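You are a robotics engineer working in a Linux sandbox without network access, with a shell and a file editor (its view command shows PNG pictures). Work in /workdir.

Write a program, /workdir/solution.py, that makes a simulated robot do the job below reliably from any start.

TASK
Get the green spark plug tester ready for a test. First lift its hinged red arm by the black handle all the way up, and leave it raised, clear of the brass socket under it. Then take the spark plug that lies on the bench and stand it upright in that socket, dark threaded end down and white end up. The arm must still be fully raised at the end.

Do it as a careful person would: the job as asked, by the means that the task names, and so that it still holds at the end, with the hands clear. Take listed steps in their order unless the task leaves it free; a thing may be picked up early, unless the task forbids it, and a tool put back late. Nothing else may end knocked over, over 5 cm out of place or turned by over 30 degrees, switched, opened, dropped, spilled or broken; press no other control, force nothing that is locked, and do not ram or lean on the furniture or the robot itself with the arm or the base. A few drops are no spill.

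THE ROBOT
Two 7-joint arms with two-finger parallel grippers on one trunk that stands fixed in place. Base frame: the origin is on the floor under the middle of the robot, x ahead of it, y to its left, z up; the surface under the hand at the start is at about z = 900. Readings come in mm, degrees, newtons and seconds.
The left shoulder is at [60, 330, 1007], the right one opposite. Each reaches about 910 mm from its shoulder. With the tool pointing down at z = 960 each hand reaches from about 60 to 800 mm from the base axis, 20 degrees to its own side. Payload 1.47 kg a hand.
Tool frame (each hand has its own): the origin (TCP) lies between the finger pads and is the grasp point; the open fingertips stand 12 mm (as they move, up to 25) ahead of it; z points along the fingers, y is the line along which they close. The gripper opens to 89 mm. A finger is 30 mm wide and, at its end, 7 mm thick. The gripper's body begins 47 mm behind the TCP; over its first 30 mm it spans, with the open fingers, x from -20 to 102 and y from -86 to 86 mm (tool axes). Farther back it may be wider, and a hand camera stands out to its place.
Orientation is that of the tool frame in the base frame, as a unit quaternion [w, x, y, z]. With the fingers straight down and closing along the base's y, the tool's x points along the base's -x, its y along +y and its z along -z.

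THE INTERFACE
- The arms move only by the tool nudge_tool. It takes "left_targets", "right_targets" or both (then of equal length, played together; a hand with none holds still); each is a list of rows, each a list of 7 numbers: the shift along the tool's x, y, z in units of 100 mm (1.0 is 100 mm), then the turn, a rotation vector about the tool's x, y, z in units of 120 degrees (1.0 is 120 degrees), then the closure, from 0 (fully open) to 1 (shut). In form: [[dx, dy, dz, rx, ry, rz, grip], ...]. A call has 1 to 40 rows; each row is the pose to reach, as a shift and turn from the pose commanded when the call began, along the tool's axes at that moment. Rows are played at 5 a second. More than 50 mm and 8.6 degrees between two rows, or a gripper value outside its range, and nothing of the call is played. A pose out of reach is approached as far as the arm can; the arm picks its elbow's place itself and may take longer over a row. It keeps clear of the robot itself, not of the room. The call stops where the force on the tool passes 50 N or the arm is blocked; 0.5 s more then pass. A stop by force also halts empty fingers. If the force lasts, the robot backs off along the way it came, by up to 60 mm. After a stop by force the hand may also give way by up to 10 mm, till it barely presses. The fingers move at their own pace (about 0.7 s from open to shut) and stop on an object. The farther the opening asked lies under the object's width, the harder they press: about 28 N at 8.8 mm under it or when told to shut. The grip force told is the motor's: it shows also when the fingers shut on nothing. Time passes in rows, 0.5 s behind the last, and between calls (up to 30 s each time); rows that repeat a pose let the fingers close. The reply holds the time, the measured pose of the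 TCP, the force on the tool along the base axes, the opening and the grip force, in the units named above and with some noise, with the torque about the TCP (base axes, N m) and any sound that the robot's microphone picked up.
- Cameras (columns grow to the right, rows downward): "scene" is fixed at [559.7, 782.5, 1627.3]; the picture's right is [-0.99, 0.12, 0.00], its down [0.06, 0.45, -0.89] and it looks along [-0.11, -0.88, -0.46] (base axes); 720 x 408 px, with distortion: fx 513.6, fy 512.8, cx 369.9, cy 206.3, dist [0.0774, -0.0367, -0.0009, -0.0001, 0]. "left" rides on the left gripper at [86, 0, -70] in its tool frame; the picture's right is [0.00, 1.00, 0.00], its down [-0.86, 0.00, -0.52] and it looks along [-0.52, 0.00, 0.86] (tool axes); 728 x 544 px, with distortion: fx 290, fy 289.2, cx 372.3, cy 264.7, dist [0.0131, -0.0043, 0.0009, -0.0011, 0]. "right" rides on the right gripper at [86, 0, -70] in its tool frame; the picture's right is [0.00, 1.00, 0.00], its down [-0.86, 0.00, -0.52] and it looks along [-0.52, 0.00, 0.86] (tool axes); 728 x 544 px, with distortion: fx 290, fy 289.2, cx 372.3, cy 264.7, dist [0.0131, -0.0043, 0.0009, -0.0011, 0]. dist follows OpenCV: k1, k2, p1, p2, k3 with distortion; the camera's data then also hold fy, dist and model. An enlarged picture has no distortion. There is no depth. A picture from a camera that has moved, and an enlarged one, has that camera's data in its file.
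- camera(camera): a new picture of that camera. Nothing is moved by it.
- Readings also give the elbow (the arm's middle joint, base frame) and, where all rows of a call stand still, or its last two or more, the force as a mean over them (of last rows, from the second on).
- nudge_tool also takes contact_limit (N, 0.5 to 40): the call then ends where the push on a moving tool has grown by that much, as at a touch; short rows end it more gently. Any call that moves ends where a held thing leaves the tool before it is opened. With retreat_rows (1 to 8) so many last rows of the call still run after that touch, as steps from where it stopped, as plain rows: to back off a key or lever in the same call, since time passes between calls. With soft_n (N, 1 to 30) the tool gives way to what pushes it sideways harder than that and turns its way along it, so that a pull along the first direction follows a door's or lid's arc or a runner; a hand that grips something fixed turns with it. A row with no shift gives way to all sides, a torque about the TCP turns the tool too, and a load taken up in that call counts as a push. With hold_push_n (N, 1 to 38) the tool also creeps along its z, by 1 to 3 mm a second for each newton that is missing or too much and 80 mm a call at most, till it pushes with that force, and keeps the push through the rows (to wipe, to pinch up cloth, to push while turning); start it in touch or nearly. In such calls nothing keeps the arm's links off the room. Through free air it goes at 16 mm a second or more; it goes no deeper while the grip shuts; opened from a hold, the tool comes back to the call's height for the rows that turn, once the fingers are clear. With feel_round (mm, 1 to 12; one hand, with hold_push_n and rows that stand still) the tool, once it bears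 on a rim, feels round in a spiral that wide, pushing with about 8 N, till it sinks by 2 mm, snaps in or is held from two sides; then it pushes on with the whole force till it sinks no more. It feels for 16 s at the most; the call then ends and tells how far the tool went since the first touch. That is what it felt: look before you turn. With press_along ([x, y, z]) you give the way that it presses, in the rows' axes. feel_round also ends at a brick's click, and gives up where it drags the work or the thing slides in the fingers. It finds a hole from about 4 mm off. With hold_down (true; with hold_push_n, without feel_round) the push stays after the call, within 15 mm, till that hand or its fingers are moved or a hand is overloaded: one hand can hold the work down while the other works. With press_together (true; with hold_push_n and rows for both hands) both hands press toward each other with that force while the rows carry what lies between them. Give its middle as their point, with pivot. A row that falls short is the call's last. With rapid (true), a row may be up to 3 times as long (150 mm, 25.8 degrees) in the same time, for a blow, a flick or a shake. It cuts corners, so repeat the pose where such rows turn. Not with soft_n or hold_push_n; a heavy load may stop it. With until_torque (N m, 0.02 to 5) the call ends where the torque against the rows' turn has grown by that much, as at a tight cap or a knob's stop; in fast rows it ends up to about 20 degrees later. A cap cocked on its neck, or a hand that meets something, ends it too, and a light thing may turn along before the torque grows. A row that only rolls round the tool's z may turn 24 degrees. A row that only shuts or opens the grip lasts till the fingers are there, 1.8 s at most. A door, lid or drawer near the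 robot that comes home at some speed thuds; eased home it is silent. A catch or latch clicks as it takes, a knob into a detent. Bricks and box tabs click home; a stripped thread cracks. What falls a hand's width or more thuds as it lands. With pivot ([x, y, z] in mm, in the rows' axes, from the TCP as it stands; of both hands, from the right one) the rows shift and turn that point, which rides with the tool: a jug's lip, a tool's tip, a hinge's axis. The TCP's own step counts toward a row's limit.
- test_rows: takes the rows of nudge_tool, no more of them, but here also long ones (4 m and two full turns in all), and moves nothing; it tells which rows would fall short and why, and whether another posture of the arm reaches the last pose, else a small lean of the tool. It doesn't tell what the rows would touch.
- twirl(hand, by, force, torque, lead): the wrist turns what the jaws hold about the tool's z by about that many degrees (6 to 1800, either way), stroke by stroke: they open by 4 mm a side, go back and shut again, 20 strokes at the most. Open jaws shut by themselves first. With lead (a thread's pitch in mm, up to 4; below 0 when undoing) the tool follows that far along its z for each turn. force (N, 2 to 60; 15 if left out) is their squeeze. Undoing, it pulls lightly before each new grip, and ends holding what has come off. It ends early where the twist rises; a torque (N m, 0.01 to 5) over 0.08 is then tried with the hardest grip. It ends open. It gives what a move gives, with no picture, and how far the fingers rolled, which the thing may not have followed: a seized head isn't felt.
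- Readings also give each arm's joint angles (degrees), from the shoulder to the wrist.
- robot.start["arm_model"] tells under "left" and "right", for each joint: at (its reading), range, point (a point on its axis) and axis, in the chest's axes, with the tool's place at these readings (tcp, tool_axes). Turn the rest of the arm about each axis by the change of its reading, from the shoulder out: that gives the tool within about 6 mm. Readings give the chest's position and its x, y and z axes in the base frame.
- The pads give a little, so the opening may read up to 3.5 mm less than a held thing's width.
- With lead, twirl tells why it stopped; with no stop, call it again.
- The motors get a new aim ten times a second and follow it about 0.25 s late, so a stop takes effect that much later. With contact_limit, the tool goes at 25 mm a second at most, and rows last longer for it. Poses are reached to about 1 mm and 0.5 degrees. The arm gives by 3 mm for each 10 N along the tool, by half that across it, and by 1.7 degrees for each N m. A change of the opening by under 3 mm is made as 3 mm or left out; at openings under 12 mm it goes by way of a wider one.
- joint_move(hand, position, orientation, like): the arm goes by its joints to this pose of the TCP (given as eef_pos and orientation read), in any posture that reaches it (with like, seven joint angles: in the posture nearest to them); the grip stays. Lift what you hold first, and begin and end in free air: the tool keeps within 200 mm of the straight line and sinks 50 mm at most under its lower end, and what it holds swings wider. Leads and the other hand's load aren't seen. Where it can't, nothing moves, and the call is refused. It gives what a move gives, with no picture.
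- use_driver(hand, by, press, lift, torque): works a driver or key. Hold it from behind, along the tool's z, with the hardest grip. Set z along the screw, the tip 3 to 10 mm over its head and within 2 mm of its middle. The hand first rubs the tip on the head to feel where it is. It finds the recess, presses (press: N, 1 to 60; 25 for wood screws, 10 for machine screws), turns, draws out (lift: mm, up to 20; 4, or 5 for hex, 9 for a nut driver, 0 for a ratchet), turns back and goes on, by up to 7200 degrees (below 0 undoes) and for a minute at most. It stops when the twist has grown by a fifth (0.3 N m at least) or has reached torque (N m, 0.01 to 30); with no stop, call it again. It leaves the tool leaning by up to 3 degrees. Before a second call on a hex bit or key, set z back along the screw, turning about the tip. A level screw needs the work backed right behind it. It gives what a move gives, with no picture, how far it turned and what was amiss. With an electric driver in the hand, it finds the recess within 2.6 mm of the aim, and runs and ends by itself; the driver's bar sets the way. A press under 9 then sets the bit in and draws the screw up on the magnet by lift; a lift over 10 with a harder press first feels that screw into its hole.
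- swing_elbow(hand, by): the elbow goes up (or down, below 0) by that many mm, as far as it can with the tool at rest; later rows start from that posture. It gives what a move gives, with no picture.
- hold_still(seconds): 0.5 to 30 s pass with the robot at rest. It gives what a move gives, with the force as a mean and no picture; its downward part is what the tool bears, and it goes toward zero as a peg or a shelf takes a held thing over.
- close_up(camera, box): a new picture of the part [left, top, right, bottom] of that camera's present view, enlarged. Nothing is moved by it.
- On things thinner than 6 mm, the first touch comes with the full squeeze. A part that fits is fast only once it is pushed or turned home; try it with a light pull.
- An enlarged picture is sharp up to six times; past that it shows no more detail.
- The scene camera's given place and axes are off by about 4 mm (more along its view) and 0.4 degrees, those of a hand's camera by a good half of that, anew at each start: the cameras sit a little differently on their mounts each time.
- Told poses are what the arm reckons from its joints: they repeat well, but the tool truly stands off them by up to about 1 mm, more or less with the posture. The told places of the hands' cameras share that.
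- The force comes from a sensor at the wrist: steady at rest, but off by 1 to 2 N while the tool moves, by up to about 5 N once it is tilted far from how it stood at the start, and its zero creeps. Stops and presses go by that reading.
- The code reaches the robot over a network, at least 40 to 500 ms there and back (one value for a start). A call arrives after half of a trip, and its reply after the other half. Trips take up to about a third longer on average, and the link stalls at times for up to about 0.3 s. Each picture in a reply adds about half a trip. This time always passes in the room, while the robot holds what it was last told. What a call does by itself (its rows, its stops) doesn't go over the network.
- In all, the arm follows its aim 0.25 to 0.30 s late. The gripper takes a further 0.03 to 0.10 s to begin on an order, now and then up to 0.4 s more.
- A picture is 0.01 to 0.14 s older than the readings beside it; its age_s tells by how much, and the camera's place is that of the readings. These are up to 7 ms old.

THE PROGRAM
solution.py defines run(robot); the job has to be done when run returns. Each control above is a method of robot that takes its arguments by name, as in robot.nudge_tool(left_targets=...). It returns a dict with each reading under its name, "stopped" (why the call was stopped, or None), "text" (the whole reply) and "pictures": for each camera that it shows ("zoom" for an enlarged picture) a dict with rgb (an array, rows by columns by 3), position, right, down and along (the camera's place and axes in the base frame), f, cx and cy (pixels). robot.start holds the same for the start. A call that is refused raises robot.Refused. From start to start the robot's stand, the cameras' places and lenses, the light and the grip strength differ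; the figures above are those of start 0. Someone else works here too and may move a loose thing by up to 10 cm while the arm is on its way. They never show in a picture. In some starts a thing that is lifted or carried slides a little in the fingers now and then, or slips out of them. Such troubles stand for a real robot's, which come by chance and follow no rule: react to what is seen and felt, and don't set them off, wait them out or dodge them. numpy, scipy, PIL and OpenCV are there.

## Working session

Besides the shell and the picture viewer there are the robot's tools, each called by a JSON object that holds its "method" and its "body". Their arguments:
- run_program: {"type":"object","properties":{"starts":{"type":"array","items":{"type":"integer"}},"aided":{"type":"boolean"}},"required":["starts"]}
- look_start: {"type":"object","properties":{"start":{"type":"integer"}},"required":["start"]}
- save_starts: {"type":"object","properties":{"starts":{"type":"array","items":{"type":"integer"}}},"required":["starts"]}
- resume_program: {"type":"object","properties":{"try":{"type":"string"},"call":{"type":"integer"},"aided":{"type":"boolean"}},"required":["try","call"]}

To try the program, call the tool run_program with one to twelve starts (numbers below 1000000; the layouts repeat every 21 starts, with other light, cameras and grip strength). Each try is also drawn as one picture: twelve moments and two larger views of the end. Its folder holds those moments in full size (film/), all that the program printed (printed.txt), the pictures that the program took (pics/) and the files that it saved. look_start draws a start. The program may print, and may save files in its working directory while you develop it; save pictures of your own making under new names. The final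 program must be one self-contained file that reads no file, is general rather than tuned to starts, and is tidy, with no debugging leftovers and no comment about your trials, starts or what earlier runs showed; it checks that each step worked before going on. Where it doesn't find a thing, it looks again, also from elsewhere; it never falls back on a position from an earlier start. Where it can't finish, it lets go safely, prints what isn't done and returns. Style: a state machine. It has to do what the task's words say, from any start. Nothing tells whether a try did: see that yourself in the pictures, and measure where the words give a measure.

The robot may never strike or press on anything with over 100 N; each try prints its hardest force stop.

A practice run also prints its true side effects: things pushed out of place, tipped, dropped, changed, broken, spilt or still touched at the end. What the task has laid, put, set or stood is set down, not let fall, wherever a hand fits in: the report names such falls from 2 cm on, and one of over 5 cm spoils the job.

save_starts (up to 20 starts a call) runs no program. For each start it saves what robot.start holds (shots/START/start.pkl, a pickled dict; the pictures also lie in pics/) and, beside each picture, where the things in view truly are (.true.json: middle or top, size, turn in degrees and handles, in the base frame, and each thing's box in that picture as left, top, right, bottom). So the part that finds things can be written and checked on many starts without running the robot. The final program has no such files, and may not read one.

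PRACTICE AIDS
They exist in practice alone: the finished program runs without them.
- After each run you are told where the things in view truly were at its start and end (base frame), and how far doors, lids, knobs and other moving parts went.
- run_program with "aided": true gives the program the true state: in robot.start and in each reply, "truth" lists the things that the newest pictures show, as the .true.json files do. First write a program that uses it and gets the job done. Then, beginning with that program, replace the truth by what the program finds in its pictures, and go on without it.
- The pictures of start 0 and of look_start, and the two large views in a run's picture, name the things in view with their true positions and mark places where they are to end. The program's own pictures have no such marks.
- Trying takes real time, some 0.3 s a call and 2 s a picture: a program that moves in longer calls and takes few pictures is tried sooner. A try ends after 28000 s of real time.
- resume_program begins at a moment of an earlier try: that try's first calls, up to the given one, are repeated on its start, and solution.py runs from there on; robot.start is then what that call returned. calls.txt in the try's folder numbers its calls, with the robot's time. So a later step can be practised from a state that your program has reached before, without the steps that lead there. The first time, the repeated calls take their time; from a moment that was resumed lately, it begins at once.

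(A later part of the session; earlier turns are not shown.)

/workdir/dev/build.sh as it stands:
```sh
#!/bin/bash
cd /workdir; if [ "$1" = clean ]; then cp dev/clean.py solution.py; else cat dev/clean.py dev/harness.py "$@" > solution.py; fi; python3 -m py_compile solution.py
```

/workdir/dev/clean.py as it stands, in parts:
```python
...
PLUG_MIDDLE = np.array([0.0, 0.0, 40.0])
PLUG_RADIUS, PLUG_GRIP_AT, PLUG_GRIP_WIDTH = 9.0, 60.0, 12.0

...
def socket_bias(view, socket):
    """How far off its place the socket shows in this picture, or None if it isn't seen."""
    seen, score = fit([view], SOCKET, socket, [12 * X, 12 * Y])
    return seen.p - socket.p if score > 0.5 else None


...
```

```bash
cd /workdir && cut -c1-190 runs/011_start4/log.txt
```

```text
FIND_TESTER
      fit 1 0.72 [ 858.8   -2.1 1112.5] d [-8.8 -0.2  3.5] turn [ 0.   0.  -0.6]
MEASURE_ARM
   3.4   jump l [521.6, 301.3, 1263.5] F [-0.7, 0.3, -0.7] gap 88.8 [-15, -32, -2, 135, 97, 58, -105]  plug [400.0, 40.0, 909.0] 0.0 90 arm -0.0 
   9.4   jump r [568.2, -79.3, 1202.3] F [-0.7, -2.4, -1.6] gap 88.8 [35, -16, -7, 124, -116, 21, 118]  plug [400.0, 40.0, 909.0] 0.0 90 arm -0.0 
         pic v01 right  plug [400.0, 40.0, 909.0] 0.0 90 arm -0.0
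  11.7   rows r [569.6, 51.4, 1203.6] F [-0.7, -2.9, -1.5] gap 88.8 [44, 4, 9, 104, -93, 57, 107]  plug [400.0, 40.0, 909.0] 0.0 90 arm -0.0 
         pic v02 right  plug [400.0, 40.0, 909.0] 0.0 90 arm -0.0
      fit 1 0.72 [ 859.3    2.9 1107.3] d [ 0.6  5.  -5.2] turn [0. 0. 1.]
GRIP_HANDLE
  13.7   rows r [569.5, 51.1, 1203.1] F [-0.9, -2.3, -1.6] gap 80.0 [44, 4, 9, 104, -93, 57, 107]  plug [400.0, 40.0, 909.0] 0.0 90 arm -0.0 
  16.3   rows r [654.9, 0.7, 1111.1] F [-0.7, -2.5, -2.2] gap 80.0 [37, 13, 2, 112, -130, 54, 140]  plug [400.0, 40.0, 909.0] 0.0 90 arm -0.0 
  19.2   rows r [705.1, 1.8, 1109.0] F [-0.9, -2.4, -1.9] gap 80.0 [34, 21, 1, 101, -132, 50, 141]  plug [400.0, 40.0, 909.0] 0.0 90 arm -0.0 
  21.1   rows r [705.1, 0.5, 1109.1] F [-3.3, -6.1, -1.9] gap 48.0 [34, 21, 1, 102, -132, 50, 140]  plug [400.0, 40.0, 909.0] 0.0 90 arm 0.0 
RAISE_ARM
  22.7   rows r [705.2, 0.5, 1109.2] F [0.0, -4.3, -1.9] gap 48.0 [34, 21, 1, 101, -132, 50, 140]  plug [400.0, 40.0, 909.0] 0.0 90 arm -0.0 
  24.6   rows r [707.1, 0.8, 1132.4] F [-2.3, -5.8, -3.1] gap 48.0 [34, 20, 2, 100, -131, 49, 138]  plug [400.0, 40.0, 909.0] 0.0 90 arm 10.0 
  26.6   rows r [714.3, 0.8, 1157.0] F [0.0, -2.7, -3.9] gap 48.0 [33, 20, 1, 97, -130, 47, 136]  plug [400.0, 40.0, 909.0] 0.0 90 arm 21.1 
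  28.6   rows r [724.8, 0.7, 1178.5] F [0.7, -1.8, -3.9] gap 48.0 [33, 20, 1, 93, -130, 45, 134]  plug [400.0, 40.0, 909.0] 0.0 90 arm 31.6 
  30.5   rows r [739.6, 0.6, 1198.3] F [-1.3, -0.6, -4.3] gap 48.0 [32, 22, 1, 88, -129, 43, 132]  plug [400.0, 40.0, 909.0] 0.0 90 arm 42.1 
  33.3   rows r [758.0, 0.7, 1214.8] F [0.1, -4.0, -4.6] gap 48.0 [30, 25, 1, 82, -128, 40, 130]  plug [400.0, 40.0, 909.0] 0.0 90 arm 52.7 
  35.2   rows r [778.9, 0.8, 1227.7] F [-1.3, -5.2, -4.7] gap 48.0 [29, 29, 1, 74, -127, 38, 128]  plug [400.0, 40.0, 909.0] 0.0 90 arm 63.3 
  37.2   rows r [801.1, 0.5, 1236.3] F [-2.0, -6.0, -4.3] gap 48.0 [28, 34, 1, 66, -126, 35, 126]  plug [400.0, 40.0, 909.0] 0.0 90 arm 73.5 
  39.1   rows r [825.2, 0.8, 1240.9] F [-2.3, -5.4, -4.0] gap 48.0 [26, 40, 2, 56, -125, 32, 123]  plug [400.0, 40.0, 909.0] 0.0 90 arm 83.7 
  43.4   rows r [854.3, 0.7, 1241.0] F [-1.3, -4.6, -2.8] gap 48.0 [24, 51, 4, 40, -121, 29, 116]  plug [400.0, 40.0, 909.0] 0.0 90 arm 94.9 stopped in row 18 (right hand): the force on the 
  45.8   rows r [854.8, 1.8, 1239.9] F [-1.2, -2.6, -2.1] gap 79.6 [24, 52, 4, 39, -121, 29, 116]  plug [400.0, 40.0, 909.0] 0.0 90 arm 95.0 
  48.1   rows r [795.5, 0.3, 1227.2] F [-1.3, -2.7, -1.8] gap 79.6 [29, 33, 0, 70, -131, 38, 131]  plug [400.0, 40.0, 909.0] 0.0 90 arm 95.0 
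  51.6   rows r [550.0, -38.4, 1217.8] F [-1.1, -2.6, -1.6] gap 79.6 [32, -16, 4, 125, -124, 31, 129]  plug [400.0, 40.0, 909.0] 0.0 90 arm 95.0 
CHECK_ARM
         pic v03 left  plug [400.0, 40.0, 909.0] 0.0 90 arm 95.0
      angle [95.23, 0.74]
FIND_PLUG
  59.0   jump r [370.1, -50.0, 1240.6] F [-0.3, -0.4, 0.1] gap 79.6 [39, -2, 3, 72, 0, 109, -138]  plug [400.0, 40.0, 909.0] 0.0 90 arm 95.0 
         pic v04 right  plug [400.0, 40.0, 909.0] 0.0 90 arm 95.0
      spot 1.25 [400.8  35.2 909. ] 90 | 0.74 [402.5  67.1 909. ] -92 | 0.59 [216.6  -5.9 909. ] -59
INSPECT_PLUG
  63.6   jump r [400.9, -5.2, 1039.2] F [-0.2, 0.0, 0.3] gap 79.6 [38, -2, 6, 107, 0, 75, -46]  plug [400.0, 40.0, 909.0] 0.0 90 arm 95.0 
         pic v05 right  plug [400.0, 40.0, 909.0] 0.0 90 arm 95.0
      spot 1.16 [397.3  37.  909. ] 90 | 0.73 [397.7  50.  909. ] -92 | 0.63 [399.5  68.4 909. ] -98
PICK_PLUG
  66.5   rows r [401.0, -4.9, 1039.5] F [-0.4, -0.2, 0.2] gap 35.6 [38, -2, 6, 107, 0, 75, -46]  plug [400.0, 40.0, 909.0] 0.0 90 arm 95.0 
  68.1   rows r [396.2, 57.6, 963.9] F [-0.3, -0.3, 0.2] gap 35.6 [41, 8, 9, 107, -1, 64, -40]  plug [400.0, 40.0, 909.0] 0.0 90 arm 95.0 
         pic v06 right  plug [400.0, 40.0, 909.0] 0.0 90 arm 95.0
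      fit 4 0.66 [397.9  -4.6 909. ] d [ 0.5 -1.6  0. ] turn [0.4 0.  0. ]
  70.6   rows r [397.9, 57.3, 936.7] F [-0.2, 0.1, 0.3] gap 35.6 [40, 10, 9, 110, -2, 60, -40]  plug [400.0, 40.0, 909.0] 0.0 90 arm 95.0 
  73.0   rows r [397.4, 56.7, 924.7] F [-0.4, -0.1, 0.7] gap 35.6 [46, 10, 4, 111, -1, 58, -40]  plug [400.0, 40.0, 909.0] 0.0 90 arm 95.0 stopped in row 8 (right hand): the force on the too
  74.0   rows r [397.2, 56.6, 927.2] F [0.0, -0.5, 0.1] gap 35.6 [45, 10, 4, 111, 0, 59, -41]  plug [400.0, 40.0, 909.0] 0.0 90 arm 95.0 
         pic v07 right  plug [400.0, 40.0, 909.0] 0.0 90 arm 95.0
      fit 4 0.59 [398.3  -5.  909. ] d [ 0.9 -2.1  0. ] turn [1. 0. 0.]
  76.3   rows r [397.1, 56.6, 927.0] F [-0.4, -0.2, -0.1] gap 12.0 [45, 10, 4, 111, 0, 59, -41]  plug [398.0, 39.0, 909.0] 0.0 90 arm 95.0 
CARRY_PLUG
  78.2   rows r [397.2, 57.5, 1036.3] F [-0.2, 0.0, -0.5] gap 12.0 [45, 7, 4, 97, 0, 76, -41]  plug [398.0, 40.0, 1019.0] 0.0 90 arm 95.0 
  81.7   jump r [641.8, -152.3, 1108.0] F [-1.3, -2.2, -2.3] gap 12.0 [20, 1, -16, 124, 119, 56, -134]  plug [653.0, -139.0, 1092.0] 19.0 0 arm 95.0 
         pic v08 right  plug [653.0, -139.0, 1092.0] 19.0 0 arm 95.0
      fit 2 0.50 [ 651.4 -138.3 1050. ] d [-1.9  0.2  2. ] turn [0. 0. 0.]
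      fit 2 0.89 [ 768.9    2.2 1018.3] d [-0.4 -0.1  0. ] turn [0. 0. 0.]
  85.6   rows l [654.0, 97.0, 1128.5] F [-0.8, -0.1, -0.5] gap 88.8 [-5, 1, 23, 116, 128, 28, -135]  plug [653.0, -139.0, 1092.0] 19.0 0 arm 95.0 
  88.3   rows r [758.7, -11.9, 1134.3] F [-1.0, -2.0, -1.5] gap 12.0 [26, 27, -10, 87, 124, 42, -127]  plug [770.0, 1.0, 1118.0] 19.0 0 arm 95.0 
ALIGN_PLUG
         pic v09 left  plug [770.0, 1.0, 1117.0] 19.0 0 arm 95.0
      fit 2 0.76 [ 770.3   -3.6 1018.3] d [-0.1 -5.   0. ] turn [0. 0. 0.]
      fit 3 0.63 [ 770.2   -2.9 1075.8] d [0.1 0.2 1.5] turn [-0.  -0.2  0. ]
      held [-58.5   0.   18.2] tilt 0.2 socket [ 770.3    1.4 1018.3]
SEAT_PLUG
  92.6   rows r [758.3, -12.6, 1081.9] F [-1.1, -2.1, -2.3] gap 12.0 [25, 30, -10, 90, 129, 45, -134]  plug [770.0, 0.0, 1066.0] 19.0 0 arm 95.0 
  95.5   rows r [758.7, -12.7, 1076.2] F [-0.3, -1.8, -1.0] gap 12.0 [25, 30, -10, 91, 130, 46, -135]  plug [770.0, 0.0, 1060.0] 19.0 0 arm 95.0 stopped in row 11 (right hand): the force on 
  96.9   rows r [758.7, -12.8, 1076.2] F [-1.1, -2.2, -2.0] gap 39.6 [25, 30, -10, 91, 130, 46, -135]  plug [770.0, 0.0, 1060.0] 19.0 0 arm 95.0 
  98.8   rows r [732.9, -44.5, 1075.9] F [-1.1, -1.8, -1.9] gap 39.6 [23, 24, -10, 100, 130, 50, -137]  plug [770.0, 0.0, 1060.0] 19.0 0 arm 95.0 
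CHECK_PLUG
 100.7   rows r [674.0, -112.9, 1118.6] F [-0.9, -2.1, -2.0] gap 39.6 [20, 8, -12, 116, 122, 53, -133]  plug [770.0, 0.0, 1060.0] 19.0 0 arm 95.0 
 102.3   rows r [674.2, -112.7, 1118.5] F [-0.9, -2.1, -1.8] gap 88.4 [20, 8, -12, 116, 122, 53, -133]  plug [770.0, 0.0, 1060.0] 19.0 0 arm 95.0 
 103.2   rows l [653.7, 97.5, 1128.1] F [-1.4, -0.2, -0.7] gap 88.8 [-5, 1, 23, 116, 128, 28, -135]  plug [770.0, 0.0, 1060.0] 19.0 0 arm 95.0 
         pic v10 right  plug [770.0, 0.0, 1060.0] 19.0 0 arm 95.0
      fit 2 0.82 [ 767.9    0.6 1018.3] d [-2.5 -0.8  0. ] turn [0. 0. 0.]
      fit 2 0.78 [ 768.3    0.3 1018. ] d [ 0.5 -0.4 -6.3] turn [-0.4 -0.5 -0. ]
         pic v11 left  plug [770.0, 0.0, 1060.0] 19.0 0 arm 95.0
      fit 2 0.51 [ 770.1   -3.1 1018.3] d [-0.2 -4.5  0. ] turn [0. 0. 0.]
      fit 2 0.72 [ 769.7   -3.7 1018.3] d [-0.4 -0.5 -6. ] turn [-0.5  0.4  0. ]
CHECK_ARM
 106.1   jump l [516.8, 300.6, 1258.6] F [-1.3, -0.5, -0.8] gap 88.8 [-11, -34, -4, 137, 96, 55, -105]  plug [770.0, 0.0, 1060.0] 19.0 0 arm 95.0 
         pic v12 left  plug [770.0, 0.0, 1060.0] 19.0 0 arm 95.0
      angle [95.4, 0.72]
```

View /workdir/runs/011_start4/film.png

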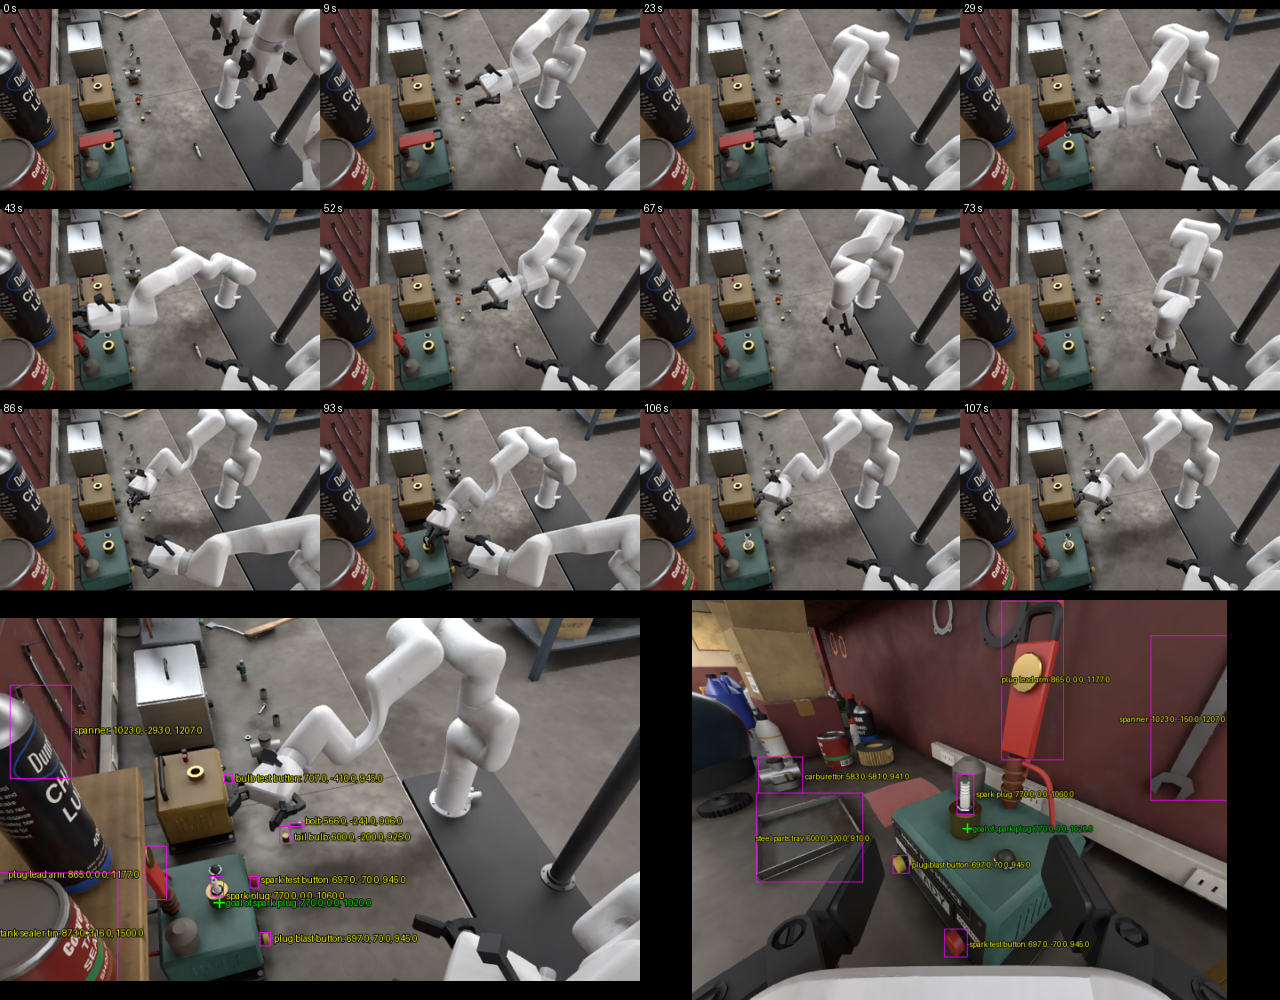

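```bash
cd /workdir && sed -i 's/seen, score = fit(\[view\], SOCKET, socket, \[12 \* X, 12 \* Y\])/seen, score = fit([view], SOCKET, socket, 12 * view.camera.R.T)/; s/PLUG_GRIP_WIDTH = 9.0, 60.0, 12.0/PLUG_GRIP_WIDTH = 9.0, 62.0, 12.0/' dev/clean.py && dev/build.sh && cat > dev/sum.sh <<'E'
#!/bin/bash
# usage: sum.sh 012
for d in /workdir/runs/$1_*; do echo "== $d $(tail -1 $d/printed.txt)"; grep -E "held|left the tool|REFUSED" $d/log.txt | cut -c1-170; done
E
chmod +x dev/sum.sh
```

```text
(no output)
```

{"method": "run_program", "body": {"starts": [5,6,12,13,14,15,16,17,18,19,20,1], "aided": true}}

```text
start 5: the program ran to its end; ended at 98 s after 54 calls; force stops 0; side effects: none; picture: runs/012_start5/film.png
truly, at the start (base frame, mm): plug lead arm middle [792.0, -50.0, 1108.0], turned to -0.0 degrees (shut 0.0, open 95.0); spark plug middle [400.0, -10.0, 909.0], turned 0.0 degrees; plug tester socket top [770.0, -50.0, 1020.0], turned -90.0 degrees
truly, at the end (base frame, mm): plug lead arm middle [865.0, -50.0, 1177.0], turned to 95.0 degrees (shut 0.0, open 95.0); spark plug middle [770.0, -49.0, 1060.0], turned 35.0 degrees; plug tester socket top [770.0, -50.0, 1020.0], turned -90.0 degrees; spark test button middle [697.0, -120.0, 945.0], slid to -0.0 (shut 0.0, open 5.0); tail bulb middle [600.0, -250.0, 925.0], turned 0.0 degrees; plug blast button middle [697.0, 20.0, 945.0], slid to -0.0 (shut 0.0, open 5.0); bulb tester dial middle [706.0, -360.0, 955.0], turned to 0.0 degrees (shut 0.0, open 120.0); bolt middle [566.0, -291.0, 906.0], turned -16.0 degrees; amber bulb middle [600.0, -360.0, 925.0], turned 0.0 degrees; bulb test button middle [707.0, -460.0, 945.0], slid to -0.0 (shut 0.0, open 5.0); bolt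 middle [587.0, -429.0, 906.0], turned -40.0 degrees; spanner middle [1023.0, -200.0, 1207.0], turned 180.0 degrees; steel parts tray middle [600.0, 270.0, 910.0], turned -90.0 degrees; spanner middle [1023.0, -343.0, 1207.0], turned 180.0 degrees; tank sealer tin middle [873.0, 266.0, 1500.0], turned -83.0 degrees; gummed carburettor middle [590.0, -550.0, 941.0], turned 90.0 degrees
truly, parts that move: plug lead arm turns from 0 (shut) to 95 (open) degrees: -0 at the start, -0 to 95 on the way, 95 at the end; plug blast button slides from 0 (shut) to 5 (open) mm: -0 at the start, -0 to -0 on the way, -0 at the end; spark test button slides from 0 (shut) to 5 (open) mm: -0 at the start, -0 to -0 on the way, -0 at the end; bulb tester dial turns from 0 (shut) to 120 (open) degrees: 0 at the start, 0 to 0 on the way, 0 at the end; bulb test button slides from 0 (shut) to 5 (open) mm: -0 at the start, -0 to -0 on the way, -0 at the end
Done: the arm is fully raised and the spark plug stands in the socket.
normal 98

start 6: the program ran to its end; ended at 114 s after 61 calls; force stops 0; side effects: none; picture: runs/012_start6/film.png
truly, at the start (base frame, mm): plug lead arm middle [742.0, 0.0, 1108.0], turned to -0.0 degrees (shut 0.0, open 95.0); spark plug middle [350.0, 40.0, 909.0], turned 0.0 degrees; plug tester socket top [720.0, 0.0, 1020.0], turned -90.0 degrees
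truly, at the end (base frame, mm): plug lead arm middle [815.0, 0.0, 1177.0], turned to 94.9 degrees (shut 0.0, open 95.0); spark plug middle [719.0, 1.0, 1060.0], turned 34.0 degrees; plug tester socket top [720.0, 0.0, 1020.0], turned -90.0 degrees; spark test button middle [647.0, -70.0, 945.0], slid to -0.0 (shut 0.0, open 5.0); tail bulb middle [550.0, -200.0, 925.0], turned 0.0 degrees; plug blast button middle [647.0, 70.0, 945.0], slid to -0.0 (shut 0.0, open 5.0); bulb tester dial middle [656.0, -310.0, 955.0], turned to 0.0 degrees (shut 0.0, open 120.0); bolt middle [516.0, -241.0, 906.0], turned -16.0 degrees; amber bulb middle [550.0, -310.0, 925.0], turned 0.0 degrees; bulb test button middle [657.0, -410.0, 945.0], slid to -0.0 (shut 0.0, open 5.0); bolt middle [537.0, -379.0, 906.0], turned -40.0 degrees; spanner middle [973.0, -150.0, 1207.0], turned 180.0 degrees; steel parts tray middle [550.0, 320.0, 910.0], turned -90.0 degrees; spanner middle [973.0, -293.0, 1207.0], turned 180.0 degrees; tank sealer tin middle [823.0, 316.0, 1500.0], turned -83.0 degrees; carburettor middle [533.0, 581.0, 941.0], turned -91.0 degrees
truly, parts that move: plug lead arm turns from 0 (shut) to 95 (open) degrees: -0 at the start, -0 to 95 on the way, 94.9 at the end; plug blast button slides from 0 (shut) to 5 (open) mm: -0 at the start, -0 to -0 on the way, -0 at the end; spark test button slides from 0 (shut) to 5 (open) mm: -0 at the start, -0 to -0 on the way, -0 at the end; bulb tester dial turns from 0 (shut) to 120 (open) degrees: 0 at the start, 0 to 0 on the way, 0 at the end; bulb test button slides from 0 (shut) to 5 (open) mm: -0 at the start, -0 to -0 on the way, -0 at the end
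Done: the arm is fully raised and the spark plug stands in the socket.
find_tester measure_arm grip_handle raise_arm check_arm find inspect pick carry align seat align seat align seat align seat check check_arm 114

start 12: the program ran to its end; ended at 114 s after 55 calls; force stops 1, the hardest at 60 N; side effects: none; picture: runs/012_start12/film.png
truly, at the start (base frame, mm): plug lead arm middle [792.0, 0.0, 1108.0], turned to -0.0 degrees (shut 0.0, open 95.0); spark plug middle [400.0, 40.0, 909.0], turned 0.0 degrees; plug tester socket top [770.0, 0.0, 1020.0], turned -90.0 degrees
truly, at the end (base frame, mm): plug lead arm middle [865.0, 0.0, 1177.0], turned to 95.0 degrees (shut 0.0, open 95.0); spark plug middle [675.0, -134.0, 909.0], turned -122.0 degrees; plug tester socket top [770.0, 0.0, 1020.0], turned -90.0 degrees; spark test button middle [697.0, -70.0, 945.0], slid to -0.0 (shut 0.0, open 5.0); tail bulb middle [600.0, -200.0, 925.0], turned 0.0 degrees; bulb tester dial middle [706.0, -310.0, 955.0], turned to 0.0 degrees (shut 0.0, open 120.0); bolt middle [566.0, -241.0, 906.0], turned -16.0 degrees; plug blast button middle [697.0, 70.0, 945.0], slid to -0.0 (shut 0.0, open 5.0); amber bulb middle [600.0, -310.0, 925.0], turned 0.0 degrees; bulb test button middle [707.0, -410.0, 945.0], slid to -0.0 (shut 0.0, open 5.0); bolt middle [587.0, -379.0, 906.0], turned -40.0 degrees; spanner middle [1023.0, -150.0, 1207.0], turned 180.0 degrees; steel parts tray middle [600.0, 320.0, 910.0], turned -90.0 degrees; spanner middle [1023.0, -293.0, 1207.0], turned 180.0 degrees; gummed carburettor middle [590.0, -500.0, 941.0], turned 90.0 degrees; tank sealer tin middle [873.0, 316.0, 1500.0], turned -83.0 degrees
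truly, parts that move: plug lead arm turns from 0 (shut) to 95 (open) degrees: -0 at the start, -0 to 95 on the way, 95 at the end; plug blast button slides from 0 (shut) to 5 (open) mm: -0 at the start, -0 to -0 on the way, -0 at the end; spark test button slides from 0 (shut) to 5 (open) mm: -0 at the start, -0 to -0 on the way, -0 at the end; bulb tester dial turns from 0 (shut) to 120 (open) degrees: 0 at the start, 0 to 0 on the way, 0 at the end; bulb test button slides from 0 (shut) to 5 (open) mm: -0 at the start, -0 to -0 on the way, -0 at the end
CARRY_PLUG: slipped 
PICK_PLUG: blocked 
RECOVER: blocked 
RECOVER: blocked 
RECOVER: refused -0.17078651685393265 is not a number from 0 to 1
RECOVER: refused -0.17078651685393265 is not a number from 0 to 1
RECOVER: refused -0.17078651685393265 is not a number from 0 to 1
RECOVER: refused -0.17078651685393265 is not a number from 0 to 1
RECOVER: refused -0.17078651685393265 is not a number from 0 to 1
GIVE_UP: refused -0.17078651685393265 is not a number from 0 to 1
Not done: the spark plug isn't known to stand in the socket.
find_tester measure_arm grip_handle raise_arm check_arm find inspect pick carry recover find inspect pick recover recover recover recover recover recover recover give_up 112

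start 13: the program ran to its end; ended at 104 s after 52 calls; force stops 0; side effects: none; picture: runs/012_start13/film.png
truly, at the start (base frame, mm): plug lead arm middle [792.0, -50.0, 1108.0], turned to -0.0 degrees (shut 0.0, open 95.0); spark plug middle [400.0, -10.0, 909.0], turned 0.0 degrees; plug tester socket top [770.0, -50.0, 1020.0], turned -90.0 degrees; gearwheel middle [459.0, 506.0, 914.0], turned 107.0 degrees; steel parts tray middle [600.0, 270.0, 910.0], turned -90.0 degrees; ball bearing middle [369.0, 507.0, 907.0], turned 147.0 degrees; carburettor middle [583.0, 531.0, 941.0], turned -91.0 degrees
truly, at the end (base frame, mm): plug lead arm middle [865.0, -50.0, 1177.0], turned to 95.0 degrees (shut 0.0, open 95.0); spark plug middle [771.0, -51.0, 1060.0], turned 20.0 degrees; plug tester socket top [770.0, -50.0, 1020.0], turned -90.0 degrees; spark test button middle [697.0, -120.0, 945.0], slid to -0.0 (shut 0.0, open 5.0); tail bulb middle [600.0, -250.0, 925.0], turned 0.0 degrees; plug blast button middle [697.0, 20.0, 945.0], slid to -0.0 (shut 0.0, open 5.0); spanner middle [1023.0, -200.0, 1207.0], turned 180.0 degrees; steel parts tray middle [600.0, 270.0, 910.0], turned -90.0 degrees; spanner middle [1023.0, -343.0, 1207.0], turned 180.0 degrees; tank sealer tin middle [873.0, 266.0, 1500.0], turned -83.0 degrees; carburettor middle [583.0, 531.0, 941.0], turned -91.0 degrees; gearwheel middle [459.0, 506.0, 914.0], turned 107.0 degrees
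truly, parts that move: plug lead arm turns from 0 (shut) to 95 (open) degrees: -0 at the start, -0 to 95 on the way, 95 at the end; plug blast button slides from 0 (shut) to 5 (open) mm: -0 at the start, -0 to -0 on the way, -0 at the end; spark test button slides from 0 (shut) to 5 (open) mm: -0 at the start, -0 to -0 on the way, -0 at the end; bulb tester dial turns from 0 (shut) to 120 (open) degrees: 0 at the start, 0 to 0 on the way, 0 at the end
Done: the arm is fully raised and the spark plug stands in the socket.
normal 103

start 14: the program ran to its end; ended at 102 s after 52 calls; force stops 0; side effects: none; picture: runs/012_start14/film.png
truly, at the start (base frame, mm): plug lead arm middle [792.0, 0.0, 1108.0], turned to -0.0 degrees (shut 0.0, open 95.0); spark plug middle [400.0, 40.0, 909.0], turned 0.0 degrees; plug tester socket top [770.0, 0.0, 1020.0], turned -90.0 degrees
truly, at the end (base frame, mm): plug lead arm middle [865.0, 0.0, 1177.0], turned to 95.0 degrees (shut 0.0, open 95.0); spark plug middle [769.0, 0.0, 1060.0], turned 20.0 degrees; plug tester socket top [770.0, 0.0, 1020.0], turned -90.0 degrees; spark test button middle [697.0, -70.0, 945.0], slid to -0.0 (shut 0.0, open 5.0); tail bulb middle [600.0, -200.0, 925.0], turned 0.0 degrees; plug blast button middle [697.0, 70.0, 945.0], slid to -0.0 (shut 0.0, open 5.0); bulb tester dial middle [706.0, -310.0, 955.0], turned to 0.0 degrees (shut 0.0, open 120.0); bolt middle [566.0, -241.0, 906.0], turned -16.0 degrees; amber bulb middle [600.0, -310.0, 925.0], turned 0.0 degrees; bulb test button middle [707.0, -410.0, 945.0], slid to -0.0 (shut 0.0, open 5.0); bolt middle [587.0, -379.0, 906.0], turned -40.0 degrees; spanner middle [1023.0, -150.0, 1207.0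], turned 180.0 degrees; steel parts tray middle [600.0, 320.0, 910.0], turned -90.0 degrees; spanner middle [1023.0, -293.0, 1207.0], turned 180.0 degrees; tank sealer tin middle [873.0, 316.0, 1500.0], turned -83.0 degrees; carburettor middle [583.0, 581.0, 941.0], turned -91.0 degrees
truly, parts that move: plug lead arm turns from 0 (shut) to 95 (open) degrees: -0 at the start, -0 to 95 on the way, 95 at the end; plug blast button slides from 0 (shut) to 5 (open) mm: -0 at the start, -0 to -0 on the way, -0 at the end; spark test button slides from 0 (shut) to 5 (open) mm: -0 at the start, -0 to -0 on the way, -0 at the end; bulb tester dial turns from 0 (shut) to 120 (open) degrees: 0 at the start, 0 to 0 on the way, 0 at the end; bulb test button slides from 0 (shut) to 5 (open) mm: -0 at the start, -0 to -0 on the way, -0 at the end
Done: the arm is fully raised and the spark plug stands in the socket.
normal 101

start 15: the program ran to its end; ended at 103 s after 52 calls; force stops 0; side effects: none; picture: runs/012_start15/film.png
truly, at the start (base frame, mm): plug lead arm middle [792.0, -50.0, 1108.0], turned to -0.0 degrees (shut 0.0, open 95.0); spark plug middle [400.0, -10.0, 909.0], turned 0.0 degrees; plug tester socket top [770.0, -50.0, 1020.0], turned -90.0 degrees
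truly, at the end (base frame, mm): plug lead arm middle [865.0, -50.0, 1177.0], turned to 95.0 degrees (shut 0.0, open 95.0); spark plug middle [769.0, -50.0, 1060.0], turned 20.0 degrees; plug tester socket top [770.0, -50.0, 1020.0], turned -90.0 degrees; spark test button middle [697.0, -120.0, 945.0], slid to -0.0 (shut 0.0, open 5.0); tail bulb middle [600.0, -250.0, 925.0], turned 0.0 degrees; plug blast button middle [697.0, 20.0, 945.0], slid to -0.0 (shut 0.0, open 5.0); bulb tester dial middle [706.0, -360.0, 955.0], turned to 0.0 degrees (shut 0.0, open 120.0); bolt middle [566.0, -291.0, 906.0], turned -16.0 degrees; amber bulb middle [600.0, -360.0, 925.0], turned 0.0 degrees; bulb test button middle [707.0, -460.0, 945.0], slid to -0.0 (shut 0.0, open 5.0); spanner middle [1023.0, -200.0, 1207.0], turned 180.0 degrees; bolt middle [587.0, -429.0, 906.0], turned -40.0 degrees; steel parts tray middle [600.0, 270.0, 910.0], turned -90.0 degrees; spanner middle [1023.0, -343.0, 1207.0], turned 180.0 degrees; tank sealer tin middle [873.0, 266.0, 1500.0], turned -83.0 degrees; carburettor middle [583.0, 531.0, 941.0], turned -91.0 degrees
truly, parts that move: plug lead arm turns from 0 (shut) to 95 (open) degrees: -0 at the start, -0 to 95 on the way, 95 at the end; plug blast button slides from 0 (shut) to 5 (open) mm: -0 at the start, -0 to -0 on the way, -0 at the end; spark test button slides from 0 (shut) to 5 (open) mm: -0 at the start, -0 to -0 on the way, -0 at the end; bulb tester dial turns from 0 (shut) to 120 (open) degrees: 0 at the start, 0 to 0 on the way, 0 at the end; bulb test button slides from 0 (shut) to 5 (open) mm: -0 at the start, -0 to -0 on the way, -0 at the end
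Done: the arm is fully raised and the spark plug stands in the socket.
normal 103

start 16: the program ran to its end; ended at 148 s after 74 calls; force stops 0; side effects: none; picture: runs/012_start16/film.png
truly, at the start (base frame, mm): plug lead arm middle [792.0, -50.0, 1108.0], turned to -0.0 degrees (shut 0.0, open 95.0); spark plug middle [400.0, -10.0, 909.0], turned 0.0 degrees; plug tester socket top [770.0, -50.0, 1020.0], turned -90.0 degrees; ball bearing middle [369.0, 507.0, 907.0], turned 147.0 degrees; gearwheel middle [459.0, 506.0, 914.0], turned 107.0 degrees; steel parts tray middle [600.0, 270.0, 910.0], turned -90.0 degrees; carburettor middle [583.0, 531.0, 941.0], turned -91.0 degrees
truly, at the end (base frame, mm): plug lead arm middle [865.0, -50.0, 1177.0], turned to 95.0 degrees (shut 0.0, open 95.0); spark plug middle [770.0, -50.0, 1060.0], turned -27.0 degrees; plug tester socket top [770.0, -50.0, 1020.0], turned -90.0 degrees; spark test button middle [697.0, -120.0, 945.0], slid to -0.0 (shut 0.0, open 5.0); tail bulb middle [600.0, -250.0, 925.0], turned 0.0 degrees; bulb tester dial middle [706.0, -360.0, 955.0], turned to 0.0 degrees (shut 0.0, open 120.0); plug blast button middle [697.0, 20.0, 945.0], slid to -0.0 (shut 0.0, open 5.0); bolt middle [566.0, -291.0, 906.0], turned -16.0 degrees; spanner middle [1023.0, -200.0, 1207.0], turned 180.0 degrees; steel parts tray middle [600.0, 270.0, 910.0], turned -90.0 degrees; spanner middle [1023.0, -343.0, 1207.0], turned 180.0 degrees; tank sealer tin middle [873.0, 266.0, 1500.0], turned -83.0 degrees; carburettor middle [583.0, 531.0, 941.0], turned -91.0 degrees; gearwheel middle [459.0, 506.0, 914.0], turned 107.0 degrees
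truly, parts that move: plug lead arm turns from 0 (shut) to 95 (open) degrees: -0 at the start, -0 to 95 on the way, 95 at the end; plug blast button slides from 0 (shut) to 5 (open) mm: -0 at the start, -0 to -0 on the way, -0 at the end; spark test button slides from 0 (shut) to 5 (open) mm: -0 at the start, -0 to -0 on the way, -0 at the end; bulb tester dial turns from 0 (shut) to 120 (open) degrees: 0 at the start, 0 to 0 on the way, 0 at the end
CARRY_PLUG: slipped 
Done: the arm is fully raised and the spark plug stands in the socket.
find_tester measure_arm grip_handle raise_arm check_arm find inspect pick carry recover find inspect pick inspect inspect pick carry align seat check check_arm 148

start 17: the program ran to its end; ended at 113 s after 54 calls; force stops 0; side effects: none; picture: runs/012_start17/film.png
truly, at the start (base frame, mm): plug lead arm middle [792.0, -50.0, 1108.0], turned to -0.0 degrees (shut 0.0, open 95.0); spark plug middle [400.0, -10.0, 909.0], turned 0.0 degrees; plug tester socket top [770.0, -50.0, 1020.0], turned -90.0 degrees
truly, at the end (base frame, mm): plug lead arm middle [865.0, -50.0, 1177.0], turned to 95.0 degrees (shut 0.0, open 95.0); spark plug middle [771.0, -50.0, 1060.0], turned 19.0 degrees; plug tester socket top [770.0, -50.0, 1020.0], turned -90.0 degrees; spark test button middle [697.0, -120.0, 945.0], slid to -0.0 (shut 0.0, open 5.0); tail bulb middle [600.0, -250.0, 925.0], turned 0.0 degrees; bulb tester dial middle [706.0, -360.0, 955.0], turned to 0.0 degrees (shut 0.0, open 120.0); plug blast button middle [697.0, 20.0, 945.0], slid to -0.0 (shut 0.0, open 5.0); bolt middle [566.0, -291.0, 906.0], turned -16.0 degrees; amber bulb middle [600.0, -360.0, 925.0], turned 0.0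 degrees; bulb test button middle [707.0, -460.0, 945.0], slid to -0.0 (shut 0.0, open 5.0); bolt middle [587.0, -429.0, 906.0], turned -40.0 degrees; spanner middle [1023.0, -200.0, 1207.0], turned 180.0 degrees; steel parts tray middle [600.0, 270.0, 910.0], turned -90.0 degrees; spanner middle [1023.0, -343.0, 1207.0], turned 180.0 degrees; tank sealer tin middle [873.0, 266.0, 1500.0], turned -83.0 degrees; gummed carburettor middle [590.0, -550.0, 941.0], turned 90.0 degrees
truly, parts that move: plug lead arm turns from 0 (shut) to 95 (open) degrees: -0 at the start, -0 to 95 on the way, 95 at the end; plug blast button slides from 0 (shut) to 5 (open) mm: -0 at the start, -0 to -0 on the way, -0 at the end; spark test button slides from 0 (shut) to 5 (open) mm: -0 at the start, -0 to -0 on the way, -0 at the end; bulb tester dial turns from 0 (shut) to 120 (open) degrees: 0 at the start, 0 to 0 on the way, 0 at the end; bulb test button slides from 0 (shut) to 5 (open) mm: -0 at the start, -0 to -0 on the way, -0 at the end
Done: the arm is fully raised and the spark plug stands in the socket.
normal 113

start 18: the program ran to its end; ended at 99 s after 52 calls; force stops 0; side effects: none; picture: runs/012_start18/film.png
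truly, at the start (base frame, mm): plug lead arm middle [792.0, -50.0, 1108.0], turned to -0.0 degrees (shut 0.0, open 95.0); spark plug middle [400.0, -10.0, 909.0], turned 0.0 degrees; plug tester socket top [770.0, -50.0, 1020.0], turned -90.0 degrees; ball bearing middle [369.0, 507.0, 907.0], turned 147.0 degrees; gearwheel middle [459.0, 506.0, 914.0], turned 107.0 degrees; steel parts tray middle [600.0, 270.0, 910.0], turned -90.0 degrees; carburettor middle [583.0, 531.0, 941.0], turned -91.0 degrees
truly, at the end (base frame, mm): plug lead arm middle [865.0, -50.0, 1177.0], turned to 95.0 degrees (shut 0.0, open 95.0); spark plug middle [770.0, -51.0, 1060.0], turned 20.0 degrees; plug tester socket top [770.0, -50.0, 1020.0], turned -90.0 degrees; spark test button middle [697.0, -120.0, 945.0], slid to -0.0 (shut 0.0, open 5.0); tail bulb middle [600.0, -250.0, 925.0], turned 0.0 degrees; plug blast button middle [697.0, 20.0, 945.0], slid to -0.0 (shut 0.0, open 5.0); bulb tester dial middle [706.0, -360.0, 955.0], turned to 0.0 degrees (shut 0.0, open 120.0); bolt middle [566.0, -291.0, 906.0], turned -16.0 degrees; spanner middle [1023.0, -200.0, 1207.0], turned 180.0 degrees; steel parts tray middle [600.0, 270.0, 910.0], turned -90.0 degrees; spanner middle [1023.0, -343.0, 1207.0], turned 180.0 degrees; carburettor middle [583.0, 531.0, 941.0], turned -91.0 degrees; gearwheel middle [459.0, 506.0, 914.0], turned 107.0 degrees
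truly, parts that move: plug lead arm turns from 0 (shut) to 95 (open) degrees: -0 at the start, -0 to 95 on the way, 95 at the end; plug blast button slides from 0 (shut) to 5 (open) mm: -0 at the start, -0 to -0 on the way, -0 at the end; spark test button slides from 0 (shut) to 5 (open) mm: -0 at the start, -0 to -0 on the way, -0 at the end; bulb tester dial turns from 0 (shut) to 120 (open) degrees: 0 at the start, 0 to 0 on the way, 0 at the end
Done: the arm is fully raised and the spark plug stands in the socket.
normal 99

start 19: the program ran to its end; ended at 134 s after 67 calls; force stops 0; side effects: none; picture: runs/012_start19/film.png
truly, at the start (base frame, mm): plug lead arm middle [792.0, -50.0, 1108.0], turned to -0.0 degrees (shut 0.0, open 95.0); spark plug middle [400.0, -10.0, 909.0], turned 0.0 degrees; plug tester socket top [770.0, -50.0, 1020.0], turned -90.0 degrees
truly, at the end (base frame, mm): plug lead arm middle [865.0, -50.0, 1177.0], turned to 94.9 degrees (shut 0.0, open 95.0); spark plug middle [770.0, -50.0, 1060.0], turned 25.0 degrees; plug tester socket top [770.0, -50.0, 1020.0], turned -90.0 degrees; spark test button middle [697.0, -120.0, 945.0], slid to -0.0 (shut 0.0, open 5.0); tail bulb middle [600.0, -250.0, 925.0], turned 0.0 degrees; plug blast button middle [697.0, 20.0, 945.0], slid to -0.0 (shut 0.0, open 5.0); bulb tester dial middle [706.0, -360.0, 955.0], turned to 0.0 degrees (shut 0.0, open 120.0); bolt middle [566.0, -291.0, 906.0], turned -16.0 degrees; amber bulb middle [600.0, -360.0, 925.0], turned 0.0 degrees; bulb test button middle [707.0, -460.0, 945.0], slid to -0.0 (shut 0.0, open 5.0); bolt middle [587.0, -429.0, 906.0], turned -40.0 degrees; spanner middle [1023.0,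 -200.0, 1207.0], turned 180.0 degrees; steel parts tray middle [600.0, 270.0, 910.0], turned -90.0 degrees; spanner middle [1023.0, -343.0, 1207.0], turned 180.0 degrees; tank sealer tin middle [873.0, 266.0, 1500.0], turned -83.0 degrees; gummed carburettor middle [590.0, -550.0, 941.0], turned 90.0 degrees
truly, parts that move: plug lead arm turns from 0 (shut) to 95 (open) degrees: -0 at the start, -0 to 95 on the way, 94.9 at the end; plug blast button slides from 0 (shut) to 5 (open) mm: -0 at the start, -0 to -0 on the way, -0 at the end; spark test button slides from 0 (shut) to 5 (open) mm: -0 at the start, -0 to -0 on the way, -0 at the end; bulb tester dial turns from 0 (shut) to 120 (open) degrees: 0 at the start, 0 to 0 on the way, 0 at the end; bulb test button slides from 0 (shut) to 5 (open) mm: -0 at the start, -0 to -0 on the way, -0 at the end
CARRY_PLUG: slipped 
Done: the arm is fully raised and the spark plug stands in the socket.
find_tester measure_arm grip_handle raise_arm check_arm find inspect pick carry recover find inspect pick carry align seat check check_arm 133

start 20: the program ran to its end; ended at 107 s after 52 calls; force stops 0; side effects: none; picture: runs/012_start20/film.png
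truly, at the start (base frame, mm): plug lead arm middle [792.0, -50.0, 1108.0], turned to -0.0 degrees (shut 0.0, open 95.0); spark plug middle [400.0, -10.0, 909.0], turned 0.0 degrees; plug tester socket top [770.0, -50.0, 1020.0], turned -90.0 degrees
truly, at the end (base frame, mm): plug lead arm middle [865.0, -50.0, 1177.0], turned to 95.0 degrees (shut 0.0, open 95.0); spark plug middle [770.0, -50.0, 1060.0], turned 16.0 degrees; plug tester socket top [770.0, -50.0, 1020.0], turned -90.0 degrees; spark test button middle [697.0, -120.0, 945.0], slid to -0.0 (shut 0.0, open 5.0); tail bulb middle [600.0, -250.0, 925.0], turned 0.0 degrees; plug blast button middle [697.0, 20.0, 945.0], slid to -0.0 (shut 0.0, open 5.0); bulb tester dial middle [706.0, -360.0, 955.0], turned to 0.0 degrees (shut 0.0, open 120.0); bolt middle [566.0, -291.0, 906.0], turned -16.0 degrees; amber bulb middle [600.0, -360.0, 925.0], turned 0.0 degrees; bulb test button middle [707.0, -460.0, 945.0], slid to -0.0 (shut 0.0, open 5.0); bolt middle [587.0, -429.0, 906.0], turned -40.0 degrees; spanner middle [1023.0, -200.0, 1207.0], turned 180.0 degrees; steel parts tray middle [600.0, 270.0, 910.0], turned -90.0 degrees; spanner middle [1023.0, -343.0, 1207.0], turned 180.0 degrees; tank sealer tin middle [873.0, 266.0, 1500.0], turned -83.0 degrees; carburettor middle [583.0, 531.0, 941.0], turned -91.0 degrees
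truly, parts that move: plug lead arm turns from 0 (shut) to 95 (open) degrees: -0 at the start, -0 to 95 on the way, 95 at the end; plug blast button slides from 0 (shut) to 5 (open) mm: -0 at the start, -0 to -0 on the way, -0 at the end; spark test button slides from 0 (shut) to 5 (open) mm: -0 at the start, -0 to -0 on the way, -0 at the end; bulb tester dial turns from 0 (shut) to 120 (open) degrees: 0 at the start, 0 to 0 on the way, 0 at the end; bulb test button slides from 0 (shut) to 5 (open) mm: -0 at the start, -0 to -0 on the way, -0 at the end
Done: the arm is fully raised and the spark plug stands in the socket.
normal 106

start 1: the program ran to its end; ended at 102 s after 52 calls; force stops 0; side effects: none; picture: runs/012_start1/film.png
truly, at the start (base frame, mm): plug lead arm middle [792.0, 0.0, 1108.0], turned to -0.0 degrees (shut 0.0, open 95.0); spark plug middle [400.0, 40.0, 909.0], turned 0.0 degrees; plug tester socket top [770.0, 0.0, 1020.0], turned -90.0 degrees
truly, at the end (base frame, mm): plug lead arm middle [865.0, 0.0, 1177.0], turned to 95.0 degrees (shut 0.0, open 95.0); spark plug middle [769.0, 0.0, 1060.0], turned 23.0 degrees; plug tester socket top [770.0, 0.0, 1020.0], turned -90.0 degrees; spark test button middle [697.0, -70.0, 945.0], slid to -0.0 (shut 0.0, open 5.0); tail bulb middle [600.0, -200.0, 925.0], turned 0.0 degrees; bulb tester dial middle [706.0, -310.0, 955.0], turned to 0.0 degrees (shut 0.0, open 120.0); plug blast button middle [697.0, 70.0, 945.0], slid to -0.0 (shut 0.0, open 5.0); bolt middle [566.0, -241.0, 906.0], turned -16.0 degrees; amber bulb middle [600.0, -310.0, 925.0], turned 0.0 degrees; bulb test button middle [707.0, -410.0, 945.0], slid to -0.0 (shut 0.0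, open 5.0); bolt middle [587.0, -379.0, 906.0], turned -40.0 degrees; spanner middle [1023.0, -150.0, 1207.0], turned 180.0 degrees; steel parts tray middle [600.0, 320.0, 910.0], turned -90.0 degrees; spanner middle [1023.0, -293.0, 1207.0], turned 180.0 degrees; tank sealer tin middle [873.0, 316.0, 1500.0], turned -83.0 degrees; gummed carburettor middle [590.0, -500.0, 941.0], turned 90.0 degrees
truly, parts that move: plug lead arm turns from 0 (shut) to 95 (open) degrees: -0 at the start, -0 to 95 on the way, 95 at the end; plug blast button slides from 0 (shut) to 5 (open) mm: -0 at the start, -0 to -0 on the way, -0 at the end; spark test button slides from 0 (shut) to 5 (open) mm: -0 at the start, -0 to -0 on the way, -0 at the end; bulb tester dial turns from 0 (shut) to 120 (open) degrees: 0 at the start, 0 to 0 on the way, 0 at the end; bulb test button slides from 0 (shut) to 5 (open) mm: -0 at the start, -0 to -0 on the way, -0 at the end
Done: the arm is fully raised and the spark plug stands in the socket.
normal 101
```

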